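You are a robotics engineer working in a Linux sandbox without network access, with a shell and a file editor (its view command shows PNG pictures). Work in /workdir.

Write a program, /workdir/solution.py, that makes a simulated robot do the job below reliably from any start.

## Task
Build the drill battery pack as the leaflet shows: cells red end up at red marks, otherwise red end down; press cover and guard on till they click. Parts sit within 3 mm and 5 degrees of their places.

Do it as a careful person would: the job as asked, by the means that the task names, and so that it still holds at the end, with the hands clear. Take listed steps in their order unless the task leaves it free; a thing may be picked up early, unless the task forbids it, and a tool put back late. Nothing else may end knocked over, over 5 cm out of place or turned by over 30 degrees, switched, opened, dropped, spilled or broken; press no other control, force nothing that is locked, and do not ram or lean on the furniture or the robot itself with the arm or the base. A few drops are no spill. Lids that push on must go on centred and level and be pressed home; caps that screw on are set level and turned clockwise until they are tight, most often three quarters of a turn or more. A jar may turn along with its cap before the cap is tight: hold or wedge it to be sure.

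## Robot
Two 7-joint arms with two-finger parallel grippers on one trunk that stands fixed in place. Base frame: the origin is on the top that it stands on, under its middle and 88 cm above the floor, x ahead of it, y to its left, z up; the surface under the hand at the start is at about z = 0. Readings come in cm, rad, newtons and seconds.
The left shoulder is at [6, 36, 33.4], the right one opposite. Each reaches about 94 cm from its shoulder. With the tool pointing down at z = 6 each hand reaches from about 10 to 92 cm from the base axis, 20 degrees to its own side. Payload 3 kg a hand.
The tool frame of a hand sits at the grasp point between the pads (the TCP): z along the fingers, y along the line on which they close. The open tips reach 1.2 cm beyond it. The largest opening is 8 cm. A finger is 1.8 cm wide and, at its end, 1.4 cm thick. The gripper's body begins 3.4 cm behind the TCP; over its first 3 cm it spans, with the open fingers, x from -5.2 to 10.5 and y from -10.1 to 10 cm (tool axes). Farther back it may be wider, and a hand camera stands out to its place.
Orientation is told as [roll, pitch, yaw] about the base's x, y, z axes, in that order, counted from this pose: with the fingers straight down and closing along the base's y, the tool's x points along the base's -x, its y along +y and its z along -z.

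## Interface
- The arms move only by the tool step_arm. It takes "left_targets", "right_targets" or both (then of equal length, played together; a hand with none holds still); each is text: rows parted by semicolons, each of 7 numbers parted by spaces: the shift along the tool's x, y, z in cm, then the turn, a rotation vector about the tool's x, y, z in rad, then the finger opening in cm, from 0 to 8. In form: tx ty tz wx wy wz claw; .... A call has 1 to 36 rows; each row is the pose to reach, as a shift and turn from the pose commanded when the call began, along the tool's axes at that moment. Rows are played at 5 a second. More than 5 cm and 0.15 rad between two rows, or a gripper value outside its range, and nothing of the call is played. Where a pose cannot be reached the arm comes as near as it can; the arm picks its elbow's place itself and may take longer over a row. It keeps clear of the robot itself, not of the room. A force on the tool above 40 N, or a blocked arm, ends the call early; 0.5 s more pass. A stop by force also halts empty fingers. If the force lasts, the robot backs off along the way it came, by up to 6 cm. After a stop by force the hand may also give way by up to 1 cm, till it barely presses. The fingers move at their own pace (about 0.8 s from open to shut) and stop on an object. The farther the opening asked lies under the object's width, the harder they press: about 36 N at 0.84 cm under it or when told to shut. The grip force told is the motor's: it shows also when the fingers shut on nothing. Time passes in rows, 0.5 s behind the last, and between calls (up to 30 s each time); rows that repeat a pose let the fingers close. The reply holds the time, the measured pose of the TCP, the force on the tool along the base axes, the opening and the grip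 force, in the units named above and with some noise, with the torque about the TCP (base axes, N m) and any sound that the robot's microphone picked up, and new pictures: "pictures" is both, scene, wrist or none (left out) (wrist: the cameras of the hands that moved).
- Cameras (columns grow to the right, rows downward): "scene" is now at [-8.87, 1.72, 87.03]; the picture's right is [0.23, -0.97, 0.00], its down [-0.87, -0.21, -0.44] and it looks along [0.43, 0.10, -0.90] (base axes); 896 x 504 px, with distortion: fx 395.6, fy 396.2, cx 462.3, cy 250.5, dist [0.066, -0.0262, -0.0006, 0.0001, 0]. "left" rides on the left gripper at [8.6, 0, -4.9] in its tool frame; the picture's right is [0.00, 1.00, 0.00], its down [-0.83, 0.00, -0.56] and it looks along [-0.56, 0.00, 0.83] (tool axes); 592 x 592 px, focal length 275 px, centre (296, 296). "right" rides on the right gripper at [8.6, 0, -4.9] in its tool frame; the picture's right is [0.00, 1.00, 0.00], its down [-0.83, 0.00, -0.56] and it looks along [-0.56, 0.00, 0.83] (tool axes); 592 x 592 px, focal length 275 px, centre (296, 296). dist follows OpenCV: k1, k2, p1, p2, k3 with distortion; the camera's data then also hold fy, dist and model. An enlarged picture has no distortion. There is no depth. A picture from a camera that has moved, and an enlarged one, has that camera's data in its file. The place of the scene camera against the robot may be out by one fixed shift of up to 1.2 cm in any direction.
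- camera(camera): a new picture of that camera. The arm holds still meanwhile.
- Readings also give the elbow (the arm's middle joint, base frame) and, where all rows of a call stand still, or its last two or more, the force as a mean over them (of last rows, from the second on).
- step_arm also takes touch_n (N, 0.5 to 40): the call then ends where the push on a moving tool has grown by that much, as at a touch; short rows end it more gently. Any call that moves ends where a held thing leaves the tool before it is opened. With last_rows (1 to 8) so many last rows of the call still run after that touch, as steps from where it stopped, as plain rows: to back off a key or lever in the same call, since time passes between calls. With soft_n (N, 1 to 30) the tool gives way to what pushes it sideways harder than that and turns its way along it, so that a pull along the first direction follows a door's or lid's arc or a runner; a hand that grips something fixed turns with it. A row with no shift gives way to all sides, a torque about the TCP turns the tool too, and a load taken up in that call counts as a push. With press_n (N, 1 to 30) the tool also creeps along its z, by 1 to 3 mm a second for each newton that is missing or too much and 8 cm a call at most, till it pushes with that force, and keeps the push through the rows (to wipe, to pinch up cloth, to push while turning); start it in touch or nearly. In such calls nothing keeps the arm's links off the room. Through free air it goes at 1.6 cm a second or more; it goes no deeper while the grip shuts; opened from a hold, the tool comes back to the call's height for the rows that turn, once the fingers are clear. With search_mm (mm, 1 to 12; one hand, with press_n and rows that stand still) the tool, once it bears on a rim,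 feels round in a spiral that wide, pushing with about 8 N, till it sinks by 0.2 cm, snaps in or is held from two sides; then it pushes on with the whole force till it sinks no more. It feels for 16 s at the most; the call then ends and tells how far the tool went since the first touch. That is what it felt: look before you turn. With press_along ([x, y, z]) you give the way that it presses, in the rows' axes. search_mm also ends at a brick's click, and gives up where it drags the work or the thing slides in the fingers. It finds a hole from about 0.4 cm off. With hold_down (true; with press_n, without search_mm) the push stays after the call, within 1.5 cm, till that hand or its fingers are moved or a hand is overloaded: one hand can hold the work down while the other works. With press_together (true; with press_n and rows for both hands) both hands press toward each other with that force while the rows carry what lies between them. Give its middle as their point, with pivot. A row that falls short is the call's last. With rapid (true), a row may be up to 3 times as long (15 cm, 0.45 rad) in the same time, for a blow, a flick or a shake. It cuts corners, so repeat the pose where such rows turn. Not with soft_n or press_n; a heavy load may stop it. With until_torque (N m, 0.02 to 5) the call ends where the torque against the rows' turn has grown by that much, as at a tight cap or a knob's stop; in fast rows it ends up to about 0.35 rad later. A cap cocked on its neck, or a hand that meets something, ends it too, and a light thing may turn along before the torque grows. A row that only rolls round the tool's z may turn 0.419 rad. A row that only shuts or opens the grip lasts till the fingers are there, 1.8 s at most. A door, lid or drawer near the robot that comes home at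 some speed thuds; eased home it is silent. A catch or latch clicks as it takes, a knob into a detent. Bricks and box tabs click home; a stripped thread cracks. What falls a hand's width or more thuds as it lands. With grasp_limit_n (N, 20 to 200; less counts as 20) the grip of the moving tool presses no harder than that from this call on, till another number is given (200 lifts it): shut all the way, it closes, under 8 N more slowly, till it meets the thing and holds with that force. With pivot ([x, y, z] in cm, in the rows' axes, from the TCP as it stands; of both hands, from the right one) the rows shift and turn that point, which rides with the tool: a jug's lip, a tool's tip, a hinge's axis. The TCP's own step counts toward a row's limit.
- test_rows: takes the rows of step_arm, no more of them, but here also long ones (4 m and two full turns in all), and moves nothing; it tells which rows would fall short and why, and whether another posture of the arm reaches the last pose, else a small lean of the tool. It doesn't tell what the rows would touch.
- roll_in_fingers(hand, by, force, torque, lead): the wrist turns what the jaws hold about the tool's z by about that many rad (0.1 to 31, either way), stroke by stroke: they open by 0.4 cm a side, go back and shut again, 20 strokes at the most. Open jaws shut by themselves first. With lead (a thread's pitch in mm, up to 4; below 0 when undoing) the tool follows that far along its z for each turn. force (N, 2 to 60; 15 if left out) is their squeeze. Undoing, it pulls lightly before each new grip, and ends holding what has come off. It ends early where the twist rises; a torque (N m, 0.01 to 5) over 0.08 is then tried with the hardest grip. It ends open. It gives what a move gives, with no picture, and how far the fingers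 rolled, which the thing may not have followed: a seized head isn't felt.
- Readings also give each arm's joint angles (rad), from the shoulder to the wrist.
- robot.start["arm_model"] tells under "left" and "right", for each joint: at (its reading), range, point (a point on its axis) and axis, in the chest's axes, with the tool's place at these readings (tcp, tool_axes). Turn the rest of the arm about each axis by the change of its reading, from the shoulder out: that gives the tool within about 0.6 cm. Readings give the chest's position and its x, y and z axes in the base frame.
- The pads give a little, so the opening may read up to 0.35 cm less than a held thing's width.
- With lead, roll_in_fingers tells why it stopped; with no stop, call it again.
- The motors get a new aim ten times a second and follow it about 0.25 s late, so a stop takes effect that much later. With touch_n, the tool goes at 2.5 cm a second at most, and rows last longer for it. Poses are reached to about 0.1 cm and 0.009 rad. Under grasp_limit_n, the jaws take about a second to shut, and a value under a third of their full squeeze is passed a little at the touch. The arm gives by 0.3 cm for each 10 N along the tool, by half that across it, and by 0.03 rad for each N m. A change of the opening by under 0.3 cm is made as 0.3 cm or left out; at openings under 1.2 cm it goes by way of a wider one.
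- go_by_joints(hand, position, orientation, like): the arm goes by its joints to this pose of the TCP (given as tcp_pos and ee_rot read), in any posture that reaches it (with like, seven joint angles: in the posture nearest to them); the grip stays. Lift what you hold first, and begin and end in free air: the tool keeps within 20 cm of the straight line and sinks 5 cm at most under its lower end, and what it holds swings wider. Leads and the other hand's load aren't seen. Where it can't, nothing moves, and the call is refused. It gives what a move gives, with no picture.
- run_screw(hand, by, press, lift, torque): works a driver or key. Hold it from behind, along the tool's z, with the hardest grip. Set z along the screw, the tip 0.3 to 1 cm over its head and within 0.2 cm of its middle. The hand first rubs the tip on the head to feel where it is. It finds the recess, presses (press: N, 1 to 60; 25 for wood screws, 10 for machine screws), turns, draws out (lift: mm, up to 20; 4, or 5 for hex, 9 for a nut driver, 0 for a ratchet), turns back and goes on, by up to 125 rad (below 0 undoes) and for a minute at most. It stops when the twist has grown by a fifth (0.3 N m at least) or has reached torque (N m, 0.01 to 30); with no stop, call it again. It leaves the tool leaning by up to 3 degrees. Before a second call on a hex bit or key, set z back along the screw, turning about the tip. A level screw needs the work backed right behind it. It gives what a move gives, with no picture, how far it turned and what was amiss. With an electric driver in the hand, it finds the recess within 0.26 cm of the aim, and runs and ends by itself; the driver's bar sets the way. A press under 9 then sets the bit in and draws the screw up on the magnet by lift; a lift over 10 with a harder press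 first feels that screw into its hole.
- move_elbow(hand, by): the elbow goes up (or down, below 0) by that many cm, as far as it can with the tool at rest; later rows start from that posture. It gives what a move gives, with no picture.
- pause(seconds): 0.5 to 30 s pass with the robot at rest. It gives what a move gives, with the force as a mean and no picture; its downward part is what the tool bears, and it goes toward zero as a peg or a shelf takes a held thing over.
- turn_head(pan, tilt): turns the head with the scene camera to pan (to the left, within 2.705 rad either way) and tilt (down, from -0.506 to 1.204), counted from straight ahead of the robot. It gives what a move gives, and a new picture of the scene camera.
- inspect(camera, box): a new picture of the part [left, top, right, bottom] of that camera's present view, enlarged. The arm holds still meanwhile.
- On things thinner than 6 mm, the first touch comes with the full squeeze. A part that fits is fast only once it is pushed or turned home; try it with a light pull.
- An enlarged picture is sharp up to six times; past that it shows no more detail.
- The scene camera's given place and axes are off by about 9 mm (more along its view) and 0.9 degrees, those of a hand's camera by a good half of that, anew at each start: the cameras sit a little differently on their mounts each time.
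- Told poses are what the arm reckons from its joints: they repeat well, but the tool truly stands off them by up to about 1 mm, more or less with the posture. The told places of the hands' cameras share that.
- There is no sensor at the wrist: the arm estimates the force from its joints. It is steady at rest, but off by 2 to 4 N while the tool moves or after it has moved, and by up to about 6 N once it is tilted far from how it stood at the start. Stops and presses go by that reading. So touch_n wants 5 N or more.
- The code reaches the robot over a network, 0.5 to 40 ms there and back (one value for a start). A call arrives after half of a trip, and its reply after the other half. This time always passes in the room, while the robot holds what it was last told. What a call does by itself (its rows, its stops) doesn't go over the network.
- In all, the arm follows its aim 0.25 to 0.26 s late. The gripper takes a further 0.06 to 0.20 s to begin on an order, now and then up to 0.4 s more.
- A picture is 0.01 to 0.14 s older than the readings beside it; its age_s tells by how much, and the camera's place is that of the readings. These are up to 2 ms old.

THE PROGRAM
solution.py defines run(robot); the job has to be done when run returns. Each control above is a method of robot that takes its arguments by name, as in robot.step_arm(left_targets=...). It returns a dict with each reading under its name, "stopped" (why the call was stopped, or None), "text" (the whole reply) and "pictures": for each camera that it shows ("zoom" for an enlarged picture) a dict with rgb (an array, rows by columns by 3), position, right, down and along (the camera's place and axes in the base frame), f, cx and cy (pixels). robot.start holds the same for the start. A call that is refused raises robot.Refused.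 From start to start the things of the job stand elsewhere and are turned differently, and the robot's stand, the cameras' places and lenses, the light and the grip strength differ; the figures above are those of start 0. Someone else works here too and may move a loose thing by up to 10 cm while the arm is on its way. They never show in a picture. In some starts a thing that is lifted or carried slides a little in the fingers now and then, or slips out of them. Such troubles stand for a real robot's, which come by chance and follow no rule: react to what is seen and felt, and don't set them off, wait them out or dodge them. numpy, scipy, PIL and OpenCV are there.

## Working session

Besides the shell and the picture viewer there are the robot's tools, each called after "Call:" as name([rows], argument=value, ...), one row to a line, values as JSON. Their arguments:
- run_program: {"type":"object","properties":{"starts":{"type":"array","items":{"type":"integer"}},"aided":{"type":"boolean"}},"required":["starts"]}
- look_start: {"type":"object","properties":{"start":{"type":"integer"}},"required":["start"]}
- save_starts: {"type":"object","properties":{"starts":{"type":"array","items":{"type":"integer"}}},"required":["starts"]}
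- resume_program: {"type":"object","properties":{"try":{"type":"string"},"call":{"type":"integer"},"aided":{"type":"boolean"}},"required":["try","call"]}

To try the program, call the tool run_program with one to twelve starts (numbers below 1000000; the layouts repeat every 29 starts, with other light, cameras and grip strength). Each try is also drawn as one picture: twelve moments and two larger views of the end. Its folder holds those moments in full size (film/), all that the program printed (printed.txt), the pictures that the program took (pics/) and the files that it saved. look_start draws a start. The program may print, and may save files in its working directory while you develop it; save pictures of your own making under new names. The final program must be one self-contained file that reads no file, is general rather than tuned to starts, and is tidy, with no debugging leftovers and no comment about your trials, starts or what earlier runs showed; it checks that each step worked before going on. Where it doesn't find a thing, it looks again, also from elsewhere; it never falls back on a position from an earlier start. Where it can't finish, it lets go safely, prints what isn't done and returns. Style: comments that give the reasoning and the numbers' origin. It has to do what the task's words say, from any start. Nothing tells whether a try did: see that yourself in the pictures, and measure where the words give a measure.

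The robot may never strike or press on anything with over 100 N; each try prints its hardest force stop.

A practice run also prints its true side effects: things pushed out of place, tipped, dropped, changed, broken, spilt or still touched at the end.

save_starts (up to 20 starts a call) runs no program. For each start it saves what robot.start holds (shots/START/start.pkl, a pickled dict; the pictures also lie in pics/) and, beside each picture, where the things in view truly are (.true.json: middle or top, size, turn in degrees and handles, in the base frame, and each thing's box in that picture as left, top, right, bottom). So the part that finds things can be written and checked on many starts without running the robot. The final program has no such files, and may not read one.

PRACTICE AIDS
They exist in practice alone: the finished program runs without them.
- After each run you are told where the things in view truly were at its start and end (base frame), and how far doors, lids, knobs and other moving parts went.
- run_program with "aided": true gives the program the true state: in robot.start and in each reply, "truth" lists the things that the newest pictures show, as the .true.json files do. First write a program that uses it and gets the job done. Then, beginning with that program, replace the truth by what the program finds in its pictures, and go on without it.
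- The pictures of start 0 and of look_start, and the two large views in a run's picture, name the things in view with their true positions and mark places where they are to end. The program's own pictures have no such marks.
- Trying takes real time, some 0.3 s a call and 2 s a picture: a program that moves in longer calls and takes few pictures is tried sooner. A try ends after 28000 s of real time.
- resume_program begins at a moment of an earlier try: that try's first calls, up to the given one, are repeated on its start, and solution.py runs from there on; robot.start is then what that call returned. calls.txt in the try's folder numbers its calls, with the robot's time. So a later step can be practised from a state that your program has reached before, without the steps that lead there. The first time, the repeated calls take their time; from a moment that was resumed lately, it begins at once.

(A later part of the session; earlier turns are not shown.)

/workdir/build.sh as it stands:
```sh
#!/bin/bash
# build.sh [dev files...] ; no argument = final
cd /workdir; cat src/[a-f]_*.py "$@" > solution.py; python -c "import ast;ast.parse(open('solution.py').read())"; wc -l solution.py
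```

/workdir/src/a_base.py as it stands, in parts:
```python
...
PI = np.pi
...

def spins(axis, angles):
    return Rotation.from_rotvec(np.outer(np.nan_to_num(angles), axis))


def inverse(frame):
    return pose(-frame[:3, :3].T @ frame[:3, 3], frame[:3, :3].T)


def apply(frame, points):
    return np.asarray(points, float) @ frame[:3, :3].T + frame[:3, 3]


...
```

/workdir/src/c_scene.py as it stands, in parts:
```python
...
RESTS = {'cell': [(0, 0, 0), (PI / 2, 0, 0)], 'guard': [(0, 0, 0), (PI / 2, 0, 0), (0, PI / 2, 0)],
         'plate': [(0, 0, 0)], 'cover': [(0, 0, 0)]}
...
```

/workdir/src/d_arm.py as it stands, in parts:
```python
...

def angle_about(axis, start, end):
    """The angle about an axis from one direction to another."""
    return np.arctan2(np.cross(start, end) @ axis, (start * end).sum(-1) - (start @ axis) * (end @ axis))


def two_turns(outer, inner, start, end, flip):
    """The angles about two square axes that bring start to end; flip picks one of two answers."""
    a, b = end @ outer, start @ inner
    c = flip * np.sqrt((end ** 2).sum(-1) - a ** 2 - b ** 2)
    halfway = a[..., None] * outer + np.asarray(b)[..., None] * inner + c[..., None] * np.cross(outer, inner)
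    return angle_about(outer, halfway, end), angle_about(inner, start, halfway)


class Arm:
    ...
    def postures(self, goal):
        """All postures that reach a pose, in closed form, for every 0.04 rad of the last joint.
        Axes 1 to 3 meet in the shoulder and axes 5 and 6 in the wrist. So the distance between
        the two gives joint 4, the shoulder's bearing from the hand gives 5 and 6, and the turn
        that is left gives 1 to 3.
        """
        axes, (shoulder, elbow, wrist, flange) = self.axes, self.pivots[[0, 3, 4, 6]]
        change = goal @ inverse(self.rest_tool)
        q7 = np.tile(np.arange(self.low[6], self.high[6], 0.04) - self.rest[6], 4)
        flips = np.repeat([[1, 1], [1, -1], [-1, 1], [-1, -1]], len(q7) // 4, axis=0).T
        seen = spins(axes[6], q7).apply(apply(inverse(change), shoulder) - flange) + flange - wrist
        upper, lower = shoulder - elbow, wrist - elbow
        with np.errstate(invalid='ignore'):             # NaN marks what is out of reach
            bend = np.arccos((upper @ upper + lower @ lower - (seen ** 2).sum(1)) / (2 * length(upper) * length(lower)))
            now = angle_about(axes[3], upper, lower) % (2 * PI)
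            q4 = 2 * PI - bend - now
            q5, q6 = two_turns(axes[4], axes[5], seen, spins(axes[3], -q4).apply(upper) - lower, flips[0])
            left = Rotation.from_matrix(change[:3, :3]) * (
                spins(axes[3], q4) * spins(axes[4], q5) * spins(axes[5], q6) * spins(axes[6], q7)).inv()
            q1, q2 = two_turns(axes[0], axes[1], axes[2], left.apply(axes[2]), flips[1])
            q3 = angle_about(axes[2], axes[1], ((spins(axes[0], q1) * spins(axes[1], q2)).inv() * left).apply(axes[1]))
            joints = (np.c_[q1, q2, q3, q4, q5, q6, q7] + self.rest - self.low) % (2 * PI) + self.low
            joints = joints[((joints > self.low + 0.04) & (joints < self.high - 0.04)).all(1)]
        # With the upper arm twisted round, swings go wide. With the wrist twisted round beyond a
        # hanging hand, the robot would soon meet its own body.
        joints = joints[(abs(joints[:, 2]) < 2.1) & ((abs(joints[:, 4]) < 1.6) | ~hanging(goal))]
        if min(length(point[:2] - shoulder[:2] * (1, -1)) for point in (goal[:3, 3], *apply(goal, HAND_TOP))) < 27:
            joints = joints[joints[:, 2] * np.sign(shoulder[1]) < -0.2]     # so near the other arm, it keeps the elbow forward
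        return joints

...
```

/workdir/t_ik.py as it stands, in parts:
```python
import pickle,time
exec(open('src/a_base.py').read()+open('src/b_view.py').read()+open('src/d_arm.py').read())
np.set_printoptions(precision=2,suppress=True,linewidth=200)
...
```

```bash
cd /workdir && cp -r src bak/src_ctx15 && grep -n "spins(" src/*.py && python - <<'E'
import re
p='src/a_base.py'; s=open(p).read()
s=s.replace('''def spins(axis, angles):
    return Rotation.from_rotvec(np.outer(np.nan_to_num(angles), axis))


''','')
open(p,'w').write(s)
p='src/d_arm.py'; s=open(p).read()
s=s.replace('''def angle_about(axis, start, end):
    """The angle about an axis from one direction to another."""
    return np.arctan2(np.cross(start, end) @ axis, (start * end).sum(-1) - (start @ axis) * (end @ axis))
''','''def crossed(axis, vectors):
    """The cross product, several times quicker than numpy's for these sizes."""
    x, y, z = axis
    return vectors @ np.array([[0, z, -y], [-z, 0, x], [y, -x, 0]])


def twirled(vectors, axes, angles):
    """Vectors turned about one axis after another, each time by a whole array of angles."""
    for axis, angle in zip(axes, angles):
        along = (vectors @ axis)[..., None] * axis
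        vectors = along + np.cos(angle)[:, None] * (vectors - along) + np.sin(angle)[:, None] * crossed(axis, vectors)
    return vectors


def angle_about(axis, start, end):
    """The angle about an axis from one direction to another."""
    return np.arctan2((crossed(axis, start) * end).sum(-1), (start * end).sum(-1) - (start @ axis) * (end @ axis))
''')
s=s.replace("c[..., None] * np.cross(outer, inner)","c[..., None] * crossed(outer, inner)")
s=s.replace("seen = spins(axes[6], q7).apply(apply(inverse(change), shoulder) - flange) + flange - wrist","seen = twirled(apply(inverse(change), shoulder) - flange, axes[6:], [q7]) + flange - wrist")
s=s.replace('''            q5, q6 = two_turns(axes[4], axes[5], seen, spins(axes[3], -q4).apply(upper) - lower, flips[0])
            left = Rotation.from_matrix(change[:3, :3]) * (
                spins(axes[3], q4) * spins(axes[4], q5) * spins(axes[5], q6) * spins(axes[6], q7)).inv()
            q1, q2 = two_turns(axes[0], axes[1], axes[2], left.apply(axes[2]), flips[1])
            q3 = angle_about(axes[2], axes[1], ((spins(axes[0], q1) * spins(axes[1], q2)).inv() * left).apply(axes[1]))
''','''            q5, q6 = two_turns(axes[4], axes[5], seen, twirled(upper, axes[3:], [-q4]) - lower, flips[0])
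            second, third = twirled(axes[1:3, None], axes[3:], (-q4, -q5, -q6, -q7)) @ change[:3, :3].T
            q1, q2 = two_turns(axes[0], axes[1], axes[2], third, flips[1])
            q3 = angle_about(axes[2], axes[1], twirled(second, axes, (-q1, -q2)))
''')
open(p,'w').write(s)
E
cat sv.py | head -20; cat > tmp/cmp_ik.py <<'E'
import sys,time,pickle,glob; import numpy as np
def load(d):
    g={}
    exec(''.join(open(f).read() for f in sorted(glob.glob(d+'/[a-e]_*.py'))),g); return g
A,B=load('bak/src_ctx15'),load('src')
class R: pass
r=R(); r.start=pickle.load(open('shots/3/start.pkl','rb'))
rng=np.random.default_rng(0)
for side in('left','right'):
    a,b=A['Arm'](r,side),B['Arm'](r,side); ta=tb=0; bad=0; n=0
    for i in range(300):
        T=A['tool_pose']((rng.uniform(15,55),rng.uniform(-40,50),rng.uniform(2,40)),rng.uniform(-3,3),rng.uniform(-1.5,1.5))
        t=time.time(); ja=a.postures(T); ta+=time.time()-t; t=time.time(); jb=b.postures(T); tb+=time.time()-t
        n+=len(ja)
        if ja.shape!=jb.shape or (len(ja) and abs(ja-jb).max()>1e-6): bad+=1
    print(side,ta/.3,tb/.3,bad,n)
E
python tmp/cmp_ik.py
```

```text
src/a_base.py:94:def spins(axis, angles):
src/c_scene.py:148:        turns = spins((0, 0, 1), random.uniform(-PI, PI, count)) * Rotation.from_rotvec(np.resize(rest or RESTS[kind], (count, 3)))
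src/d_arm.py:75:        seen = spins(axes[6], q7).apply(apply(inverse(change), shoulder) - flange) + flange - wrist
src/d_arm.py:81:            q5, q6 = two_turns(axes[4], axes[5], seen, spins(axes[3], -q4).apply(upper) - lower, flips[0])
src/d_arm.py:83:                spins(axes[3], q4) * spins(axes[4], q5) * spins(axes[5], q6) * spins(axes[6], q7)).inv()
src/d_arm.py:85:            q3 = angle_about(axes[2], axes[1], ((spins(axes[0], q1) * spins(axes[1], q2)).inv() * left).apply(axes[1]))
import pickle,glob,sys,time,os
exec(''.join(open(f).read() for f in sorted(glob.glob('/workdir/src/[a-e]_*.py'))))
from mont import mont
np.set_printoptions(precision=3,suppress=True,linewidth=200)
NOM=pose(CAMERA_PLACE,CAMERA_AXES)
def surveys():
    out={}
    for f in sorted(glob.glob('/workdir/runs/*/survey.pkl')):
        if int(f.split('/')[-2][:3])>=13: out[int(f.split('start')[-1].split('/')[0])]=f
    return out
def load(k):
    d=pickle.load(open(surveys()[k],'rb')); out={}
    for side,e in d.items():
        cam=Camera(); cam.mount=e['mount']
        out[side]=dict(cam=cam,case=e['case'],**{n:[View(*v,cam) for v in e[n]] for n in ('cal','views','first')})
    return out
def draw(v,kind,frame,k=2,col=(0,255,255),im=None):
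    if im is None: im=cv2.resize(v.raw,None,fx=k,fy=k,interpolation=cv2.INTER_CUBIC)
    for p,_,_ in outline_of(kind,apply(inverse(frame),v.frame[:3,3]),v.focal):
        for u in (v.project(apply(frame,p))+.5)*k:
left 6.101833184560141 1.5971875190734863 4 13964
right 7.323673566182455 2.043086687723796 3 12572
```

```bash
cd /workdir && sed -n 135,165p src/c_scene.py; sed -i 's/bad+=1$/bad+=1; print(ja.shape,jb.shape,abs(ja-jb).max() if ja.shape==jb.shape else 0)/' tmp/cmp_ik.py; python tmp/cmp_ik.py
```

```text
        return (x > x0 - margin) & (x < x1 + margin) & (y > y0 - margin) & (y < y1 + margin)

    def floor(self, part):
        """The height under which a part's outline is hidden: cells stand in the tray's pockets."""
        return TRAY[2] + 0.4 if part.kind == 'cell' and part.upright and self.inside(TRAY, part.frame[:3, 3]) else -9

    def guess_pose(self, masks, kind, place, rest):
        """A rough pose for a part near a place, by a random search that narrows round by round.

        It rests flat in the given way, or with no rest given, anyhow and at any height.
        """
        random, prism, count = np.random.default_rng(0), SHAPES[kind][0], 200 if rest else 1000
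        size, body = prism[1][0], apply(inverse(middle(kind)), hull_points(prism, np.eye(4))[::3])
        turns = spins((0, 0, 1), random.uniform(-PI, PI, count)) * Rotation.from_rotvec(np.resize(rest or RESTS[kind], (count, 3)))
        places = place + random.normal(size=(count, 3)) * 0.3 * size
        frames = np.tile(np.eye(4), (count, 1, 1))
        # Standing or leaning, a cell may be down in a pocket.
        grounds = [BOARD] + [CASE] * bool(rest) + [TRAY] * bool(rest and (kind != 'cell' or any(rest)))
        for noise in (0.6, 0.45, 0.3, 0.2, 0.15, 0.1):
            jolts = random.normal(size=(2, count, 3)) * noise
            turns = Rotation.from_rotvec(jolts[0] / size * (not rest, not rest, 1)) * turns
            frames[:, :3, :3], frames[:, :3, 3] = turns.as_matrix(), places + jolts[1]
            bodies = apply_all(frames, body)
            gaps = (bodies[..., 2] - np.max([ground[2] * self.inside(ground, bodies, -0.3) for ground in grounds], 0)).min(1)
            frames[:, 2, 3] -= gaps if rest else np.minimum(gaps, 0)
            scores = contrast(masks, apply_all(frames, body), noise + 0.1)
            scores[np.linalg.norm(frames[:, :2, 3] - place[:2], axis=1) > 0.6 * size + 1] = 0   # that would be a neighbour
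            best = np.resize(np.argsort(-scores)[:count // 15], count)
            turns, places = turns[best], frames[best, :3, 3]
        return frames[best[0]] @ inverse(middle(kind))

(76, 7) (76, 7) 1.6224334031811338e-06
(160, 7) (160, 7) 1.5460981921400219e-06
(102, 7) (102, 7) 2.0534997164922686e-06
(82, 7) (82, 7) 1.5138987912166613e-06
left 6.115512053171794 1.6455157597859702 4 13964
(309, 7) (309, 7) 1.0021903884549488e-06
(69, 7) (69, 7) 1.1217855107048536e-06
(40, 7) (40, 7) 1.7089665687031186e-06
right 5.488111178080241 1.3810332616170249 3 12572
```

```bash
cd /workdir && python - <<'E'
p='src/c_scene.py'; s=open(p).read()
s=s.replace('''        turns = spins((0, 0, 1), random.uniform(-PI, PI, count)) * Rotation.from_rotvec(np.resize(rest or RESTS[kind], (count, 3)))
''','''        turns = (Rotation.from_rotvec(np.outer(random.uniform(-PI, PI, count), (0, 0, 1)))
                 * Rotation.from_rotvec(np.resize(rest or RESTS[kind], (count, 3))))
''')
open(p,'w').write(s)
E
grep -n "spins" src/*.py t_*.py
(python t_plan.py 42 43 48 49 51 52 55 > tmp/plan_a.txt 2>&1 &
python t_plan.py 113 118 119 124 136 178 179 180 185 186 189 190 191 206 > tmp/plan_b.txt 2>&1; wait); cat tmp/plan_a.txt; echo; cat tmp/plan_b.txt
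```

```text
Still running in the background as job /tmp/bash_jobs.1000/2865153197c8 (pid 14836).
```

```bash
cd /workdir && cat tmp/plan_a.txt; echo; cat tmp/plan_b.txt
```

```text
13 80s
   -- 0s
   12.4 cell (37,51 lying) L c6.6 tilt0.36 yaw89 -> R c0.1 tilt0.00 yaw30 meet 14 1.2 [19s]
     aside at [36.5 11.   3. ] z [0. 0. 1.]
   18.0 cell (30,51 lying) L c9.8 tilt0.45 yaw111 gap2.6 -> R c1.1 tilt0.00 yaw90 meet 15 1.2 SIDE [-0.8 -0.8  0. ] [5s]
   -- 16s
   14.1 guard (43,17) R c6.9 tilt0.45 yaw-42 gap2.6 -> R c0.4 tilt0.45 yaw120 [28s]
     aside at [36.5 -4.   0.9] z [ 0. -0.  1.]
14 79s
   -- 0s
   5.1 cell (35,49) L c1.5 tilt0.25 yaw-14 -> L c3.3 tilt0.25 yaw-90 [1s]
   7.6 cell (29,49) L c1.9 tilt0.65 yaw-30 -> R c1.5 tilt0.00 yaw90 meet 9 1.7 [1s]
   9.0 cell (46,42 lying) L c0.5 tilt0.00 yaw-1 gap8.0 -> R c2.0 tilt0.00 yaw90 meet 5 1.3 [1s]
   -- 42s
   16.4 guard (21,30 lying) R c9.2 tilt0.45 yaw151 gap2.6 -> R c0.4 tilt0.45 yaw120 [27s]
     aside at [36.5 -5.5  0.9] z [0. 0. 1.]
19 106s
   11.5 cell (37,52 lying) L c6.3 tilt0.45 yaw90 -> R c0.5 tilt0.00 yaw0 meet 18 0.9 SIDE [3.6 0.  0. ] [20s]
     aside at [29.2 -7.   3. ] z [0. 0. 1.]
   -- 0s
   5.3 cell (32,45) L c0.9 tilt0.65 yaw-45 -> L c2.7 tilt0.65 yaw-90 [0s]
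   -- 52s
   13.4 guard (22,37) L c7.8 tilt0.75 yaw33 -> L c0.4 tilt0.75 yaw-120 [25s]
     aside at [36.5 -5.5  0.9] z [ 0. -0.  1.]
20 65s
   16.9 guard (44,15 lying) R c7.0 tilt0.25 yaw-28 gap8.0 -> R c0.5 tilt0.25 yaw0 [21s]
     aside at [36.6 11.   0.9] z [-0.  0.  1.]
   -- 0s
   4.4 cell (32,45) L c0.9 tilt0.65 yaw-44 -> L c1.9 tilt0.65 yaw0 [2s]
   4.3 cell (37,49) L c1.6 tilt0.25 yaw-15 -> L c2.5 tilt0.25 yaw-90 [1s]
   16.2 cell (46,41 lying) L c8.1 tilt0.08 yaw158 gap2.6 -> R c0.6 tilt0.00 yaw90 meet 10 1.0 [7s]
   6.6 cell (46,24 lying) R c1.3 tilt0.36 yaw-0 -> L c2.6 tilt0.00 yaw-90 meet 7 1.3 [1s]
     aside at [46.9 33.5  0. ] z [0. 0. 1.]
   -- 0s
22 70s
   -- 0s
   8.7 guard (43,9) R c1.8 tilt0.65 yaw150 -> R c1.4 tilt0.65 yaw-150 [60s]
     aside at [46.9 35.   0. ] z [ 0. -0.  1.]
   -- 0s
23 66s
   -- 0s
   5.4 cell (36,49) L c1.8 tilt0.25 yaw-14 -> L c3.3 tilt0.25 yaw-90 [0s]
   7.6 cell (44,21) L c2.8 tilt0.45 yaw105 -> R c1.5 tilt0.00 yaw90 meet 31 1.7 [0s]
   6.5 cell (30,49) L c2.1 tilt0.65 yaw-30 -> L c2.7 tilt0.65 yaw-90 [0s]
   7.9 guard (41,14) R c2.5 tilt0.45 yaw-148 gap8.0 -> R c0.5 tilt0.45 yaw60 [54s]
     aside at [ 29.2 -17.5   0.9] z [0. 0. 1.]
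   -- 0s
26 92s
   11.4 cell (45,15 lying) R c4.6 tilt0.33 yaw2 gap8.0 -> R c0.6 tilt0.32 yaw0 SIDE [-3.6  0.   0. ] [31s]
     aside at [36.5  9.5  2. ] z [1. 0. 0.]
   -- 0s
   4.0 cell (43,45) L c0.4 tilt0.25 yaw-90 -> L c3.4 tilt0.25 yaw-90 [1s]
   6.7 cell (32,45) L c1.0 tilt0.65 yaw-31 -> R c1.5 tilt0.00 yaw90 meet 21 1.7 [1s]
   6.7 guard (23,26) R c1.8 tilt0.25 yaw158 gap8.0 -> R c0.6 tilt0.25 yaw30 [48s]
     aside at [46.8 33.5  0. ] z [-0.  0.  1.]
   -- 0s

26 79s
   11.4 cell (45,15 lying) R c4.6 tilt0.33 yaw1 gap8.0 -> R c0.6 tilt0.32 yaw-0 SIDE [-3.6  0.   0. ] [28s]
     aside at [36.6  9.5  2. ] z [ 1. -0.  0.]
   -- 0s
   4.9 cell (43,45) L c1.3 tilt0.25 yaw-76 -> L c3.3 tilt0.25 yaw-90 [1s]
   6.6 cell (32,45) L c0.9 tilt0.65 yaw-44 -> R c1.5 tilt0.00 yaw90 meet 16 1.7 [1s]
   7.3 guard (24,26) R c2.7 tilt0.25 yaw146 gap2.6 -> R c1.3 tilt0.25 yaw30 [38s]
     aside at [46.9 33.5  0. ] z [0. 0. 1.]
   -- 0s
2 56s
   11.0 cell (46,15 lying) R c3.8 tilt0.36 yaw-2 gap8.0 -> R c0.6 tilt0.36 yaw60 SIDE [-3.3 -1.4  0. ] [23s]
     aside at [38.  12.5  2. ] z [0.5  0.87 0.  ]
   -- 0s
   8.6 cell (29,45) L c4.1 tilt0.45 yaw-14 -> L c3.7 tilt0.45 yaw-90 [3s]
   12.4 cell (38,12 lying) L c2.7 tilt0.08 yaw-129 gap8.0 -> R c0.6 tilt0.00 yaw90 meet 11 0.7 [4s]
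   9.4 cell (47,46 lying) L c2.8 tilt0.25 yaw24 gap2.6 -> R c1.0 tilt0.00 yaw90 meet 14 1.1 [2s]
   -- 7s
   6.4 guard (24,41) L c4.0 tilt0.65 yaw18 -> L c0.8 tilt0.65 yaw0 [10s]
3 31s
   13.3 guard (44,14 lying) R c5.8 tilt0.45 yaw14 gap2.6 -> R c1.3 tilt0.45 yaw-150 SIDE [-2.2  0.9  0. ] [19s]
     aside at [24.7 -0.9  0.9] z [-0. -0.  1.]
   -- 0s
   5.2 cell (32,45) L c1.7 tilt0.45 yaw-15 -> L c2.7 tilt0.45 yaw-90 [0s]
   -- 2s
8 45s
   13.0 cell (29,47 lying) R c3.4 tilt0.45 yaw80 gap8.0 -> L c0.1 tilt0.00 yaw-60 meet 14 1.3 [29s]
     aside at [24.8 -9.   3. ] z [0. 0. 1.]
   -- 0s
   6.9 cell (39,44) L c2.7 tilt0.25 yaw-91 -> R c1.5 tilt0.00 yaw90 meet 30 1.9 [1s]
   -- 2s
   4.3 guard (28,-3 lying) L c0.9 tilt0.50 yaw-89 -> L c0.1 tilt0.25 yaw-90 [2s]
     aside at [ 26.3 -13.5   0.9] z [-0. -0.  1.]
20 60s
   11.3 guard (44,15 lying) R c2.7 tilt0.45 yaw-27 gap2.6 -> R c0.4 tilt0.45 yaw60 SIDE [-2.5 -2.5  0. ] [21s]
     aside at [38.  12.5  0.9] z [ 0. -0.  1.]
   -- 0s
   7.1 cell (46,24 lying) R c1.8 tilt0.36 yaw-0 -> L c2.6 tilt0.00 yaw-90 meet 8 1.3 [1s]
     aside at [46.7 35.   0. ] z [0. 0. 1.]
   -- 0s
4 69s
   -- 0s
   5.8 cell (32,45) L c1.3 tilt0.65 yaw-33 -> L c2.9 tilt0.65 yaw-90 [0s]
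   9.4 guard (35,18) R c2.7 tilt0.25 yaw-37 -> R c1.3 tilt0.25 yaw-150 [55s]
     aside at [48.4 33.4  0. ] z [-0. -0.  1.]
   -- 0s
5 18s
   -- 0s
   6.7 cell (28,44) L c2.3 tilt0.65 yaw-28 -> L c2.7 tilt0.65 yaw-90 [0s]
   -- 4s
   4.5 guard (45,45) L c3.2 tilt0.25 yaw-167 -> L c1.0 tilt0.25 yaw-0 [5s]
6 28s
   -- 0s
   6.6 cell (29,46) L c2.1 tilt0.65 yaw-22 -> L c2.8 tilt0.65 yaw-90 [0s]
   -- 9s
   5.8 guard (43,21) R c2.0 tilt0.65 yaw177 -> R c0.7 tilt0.65 yaw0 [9s]
11 28s
   -- 0s
   9.6 cell (34,47 lying) R c3.3 tilt0.45 yaw90 -> L c1.0 tilt0.00 yaw-90 meet 13 1.2 [3s]
   -- 6s
   4.6 guard (36,1) L c3.6 tilt0.25 yaw-9 -> L c0.8 tilt0.25 yaw-90 [9s]
12 56s
   -- 0s
   4.0 cell (42,17) R c1.2 tilt0.20 yaw-2 -> R c0.6 tilt0.20 yaw90 [1s]
   4.6 guard (36,19) L c1.7 tilt0.25 yaw-20 -> L c0.3 tilt0.25 yaw180 [41s]
     aside at [ 29.1 -16.    0.9] z [ 0. -0.  1.]
   -- 0s
15 73s
   -- 0s
   7.4 cell (29,44) L c1.7 tilt0.65 yaw-37 -> R c1.5 tilt0.00 yaw90 meet 11 1.7 [1s]
   7.3 cell (46,42 lying) L c1.6 tilt0.08 yaw-1 -> R c2.0 tilt0.00 yaw90 meet 9 1.0 [1s]
   8.2 guard (23,28) R c7.2 tilt0.45 yaw-76 -> R c0.2 tilt0.45 yaw-150 [60s]
     aside at [46.8 35.1  0. ] z [-0.  0.  1.]
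   -- 0s
16 11s
   -- 0s
   6.9 cell (32,45) L c1.2 tilt0.65 yaw-50 -> R c1.5 tilt0.00 yaw90 meet 17 1.7 [0s]
   7.3 cell (30,49) L c2.8 tilt0.65 yaw-43 -> L c2.8 tilt0.65 yaw-90 [0s]
   -- 1s
```

```bash
cd /workdir && sleep 100; tail -n 22 tmp/plan_b.txt; cp -r src bak/src_run041; ./build.sh src/dev_hooks.py; cat src/dev_hooks.py | head -90
```

```text
   7.4 cell (29,44) L c1.7 tilt0.65 yaw-37 -> R c1.5 tilt0.00 yaw90 meet 11 1.7 [1s]
   7.3 cell (46,42 lying) L c1.6 tilt0.08 yaw-1 -> R c2.0 tilt0.00 yaw90 meet 9 1.0 [1s]
   8.2 guard (23,28) R c7.2 tilt0.45 yaw-76 -> R c0.2 tilt0.45 yaw-150 [60s]
     aside at [46.8 35.1  0. ] z [-0.  0.  1.]
   -- 0s
16 11s
   -- 0s
   6.9 cell (32,45) L c1.2 tilt0.65 yaw-50 -> R c1.5 tilt0.00 yaw90 meet 17 1.7 [0s]
   7.3 cell (30,49) L c2.8 tilt0.65 yaw-43 -> L c2.8 tilt0.65 yaw-90 [0s]
   -- 1s
17 68s
   -- 0s
   8.2 cell (28,47) L c3.8 tilt0.65 yaw-47 -> L c2.7 tilt0.65 yaw-90 [0s]
   -- 33s
   9.1 guard (37,6) R c1.6 tilt0.25 yaw150 gap8.0 -> R c0.3 tilt0.25 yaw30 [25s]
     aside at [ 39.4 -10.    0.9] z [0. 0. 1.]
3 37s
   12.2 guard (44,14 lying) R c5.6 tilt0.45 yaw7 gap2.6 -> R c1.4 tilt0.45 yaw-150 SIDE [-2.2  0.9  0. ] [24s]
     aside at [24.8 -1.1  0.9] z [0. 0. 1.]
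   -- 0s
   5.1 cell (32,45) L c0.5 tilt0.65 yaw-30 -> L c2.9 tilt0.65 yaw-90 [0s]
   -- 2s
2075 solution.py


# ======== dev hooks
import pickle, time, traceback
np.set_printoptions(precision=3, suppress=True, linewidth=200)
LOG = open('log.txt', 'w')
def log(*a): print(*a, file=LOG, flush=True)
def pk(v): return (dict(rgb=v.raw, f=v.focal, cx=v.centre[0]+.5, cy=v.centre[1]+.5), v.tool, v.opening, v.camera.mount, v.camera.balance)
class Spy:
    def __init__(s, r): s.r, s.n, s.t, s.pics = r, 0, 0, 0
    def __getattr__(s, name):
        a = getattr(s.r, name)
        if name in ('start', 'Refused'): return a
        def f(**k):
            s.n += 1
            try: r = a(**k)
            except s.r.Refused as e:
                s.n -= 1; log('  %s REFUSED %s' % (name, str(e)[:100]), k.get('hand'), np.round(k.get('position', 0), 1), np.round(k.get('orientation', 0), 2), np.round(k.get('like', 0), 1)); raise
            s.t = r.get('time', s.t)
            odd = [l for l in r['text'].split('\n') if not l.startswith(('left_', 'right_', 'time', 'chest', 'head', 'truth', 'left joints allow', 'right joints allow', 'hardest', 'stops so far', 'every row'))]
            if name in ('step_arm', 'go_by_joints'):
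                h = k.get('hand') or ('left' if 'left_targets' in k else 'right')
                log('  #%d %.1f %s %s' % (s.n, s.t, name[:4], h[0]), np.round(r[h+'_tcp_pos'], 2), 'o%.2f' % r[h+'_opening'], 'F', r[h+'_contact_force'], 'q', np.round(r[h+'_joint angles'], 1), {x: y for x, y in k.items() if x.endswith(('_n', '_mm'))} or '', ' | '.join(odd)[:700 if 'press_n' in k else 200])
            elif name == 'test_rows' and odd: log('  #%d' % s.n, name, ' | '.join(odd)[:200])
            elif name != 'test_rows': log('  #%d %s' % (s.n, name))
            return r
        return f
def wrap(cls, name, before=None, after=None):
    old = getattr(cls, name)
    def f(s, *a, **k):
        if before: before(s, *a)
        r = old(s, *a, **k)
        if after: after(s, r, *a)
        return r
    setattr(cls, name, f)
def d_stand(s): return '%s c%.1f tilt%.2f yaw%.0f' % (s.arm.side[0], s.cost, np.arccos(np.clip(-s.tool[2, 2], -1, 1)), np.degrees(np.arctan2(-s.tool[1, 0], -s.tool[0, 0])))
def dump(job):
    st = dict(arms=[dict(mount=a.camera.mount, balance=a.camera.balance, case=a.case, parked=a.parked) for a in job.arms], red_up=job.red_up, hues=job.scene.hues, others=job.scene.others,
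              parts=[(p.kind, p.frame) for p in job.scene.parts], done={k: (p.kind, p.frame) for k, p in job.scene.packed.items()}, free=np.packbits(job.scene.free))
    pickle.dump(st, open('state%03d.pkl' % job.robot.n, 'wb'))
wrap(Job, 'do', lambda s, step: (log('STEP', step, 'after call', s.robot.n, 'cpu %.0f' % time.process_time()), dump(s) if step in ((-2, 1), 'plate', 'cover', 'guard') else 0))
wrap(Job, 'fetch', lambda s, r: log(' route %.1f' % r.cost, r.part.kind, r.part.frame[:3, 3].round(1), r.part.frame[:3, 2].round(2), d_stand(r.pick), 'gap', r.pick.hold.gap, '->', d_stand(r.place)))
wrap(Job, 'shove', lambda s, part, stand, move: log(' SHOVE', part.kind, part.frame[:3, 3], d_stand(stand), stand.tool[:3, 3], stand.tool[:3, 1], move))
wrap(Job, 'set_aside', lambda s, *a: log(' ASIDE'))
wrap(Job, 'confirm', lambda s, *a: LAST.update(share=0, n=0), lambda s, r, arm, part: log('  confirm %.2f (%d)' % (LAST['share'], LAST['n']), LAST['frame'][:3, 3]-s.seats(part.kind)[0][:3, 3]))
wrap(Job, 'press_home', None, lambda s, r, *a: log('  press_home', r))
wrap(Job, 'find_parts', lambda s, views, known: pickle.dump([pk(v) for v in views], open('views%03d.pkl' % s.robot.n, 'wb')), lambda s, r, views, known: log(' found', r, [(p.kind[:2], *p.frame[:2, 3].round(1).tolist(), round(float(p.frame[2, 2]), 2)) for p in s.scene.parts]))
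wrap(Job, 'calibrate', None, lambda s, r, arm, lift: log(' cal', arm.side, arm.case[:3, 3], heading(arm.case), between(pose(CAMERA_PLACE, CAMERA_AXES), arm.camera.mount)))
wrap(Scene, 'refit', None, lambda s, r, view, part: log('  refit %.2f' % r[1], r[0][:3, 3]-part.frame[:3, 3], between(part.frame, r[0])[3:]))
_fit = fit_part
LAST = {}
def fit_part(views, kind, *a, **k):
    r = _fit(views, kind, *a, **k); LAST['share'] = max(LAST.get('share', 0), r[1]); LAST['n'] = LAST.get('n', 0)+1; LAST['view'] = views[-1] if views else None; LAST['frame'] = r[0]; return r
def _held_before(s, viewer, holder): LAST.update(hold=holder.hold.frame, share=0, n=0)
def _held(s, r, viewer, holder):
    log('  held %.2f (%d)' % (LAST['share'], LAST['n']), holder.hold.frame[:3, 3]-LAST['hold'][:3, 3], Rotation.from_matrix(holder.hold.frame[:3, :3]@LAST['hold'][:3, :3].T).as_rotvec())
    if holder.load.kind != 'cell' or LAST['share'] < .75: pickle.dump((pk(LAST['view']), holder.load.kind, holder.tool@holder.hold.frame), open('held%03d.pkl' % s.robot.n, 'wb'))
wrap(Job, 'find_held', _held_before, _held)
wrap(Job, 'lower', None, lambda s, r, arm, tool: log('  lowered %.2f' % r, between(tool, arm.tool)))
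wrap(Arm, 'push', None, lambda s, r, *a: log('  pushed', r, 'part z %.2f' % ((s.tool@s.hold.frame)[2, 3]-s.case[2, 3]), s.reply[s.side+'_torque']))
_shown = shown
def _cc(s):
    def shown2(*a):
        r = _shown(*a); LAST['cc'].append(round(float(r), 2)); return r
    LAST['cc'] = []; globals()['shown'] = shown2
def _cc2(s, r): globals()['shown'] = _shown; log('  cells', LAST['cc'], len(r))
wrap(Job, 'check_cells', _cc, _cc2)
_init = Trouble.__init__
def _tr(s, *a): log(' TROUBLE', *a); Exception.__init__(s, *a)
Trouble.__init__ = _tr
STATE = None
def restore(job, st):
    for a, e in zip(job.arms, st['arms']): a.camera.mount, a.camera.balance, a.case, a.parked = e['mount'], e['balance'], e['case'], e['parked']
    sc = job.scene = Scene(job.right.case); job.red_up = st['red_up']; sc.hues, sc.others = st['hues'], st['others']
    sc.free = np.unpackbits(st['free'])[:sc.free.size].reshape(sc.free.shape).astype(bool)
    sc.parts = [Part(*p) for p in st['parts']]; sc.packed = {k: Part(*p) for k, p in st['done'].items()}
_run = run
def run(robot):
    try: _run(Spy(robot))
    except Exception: log(traceback.format_exc()); raise
    log('END cpu %.0f' % time.process_time())

def resumed(robot, start, state):
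    full = pickle.load(open('/workdir/shots/%d/start.pkl' % (start % 29), 'rb'))
    log('start keys', [k for k in full if k not in robot.start], list(robot.start['pictures']))
    for k in full: robot.start.setdefault(k, full[k])
    robot.start['pictures'] = full['pictures']
    job = Job(Spy(robot)); restore(job, pickle.load(open('/workdir/runs/' + state, 'rb')))
    return job
```

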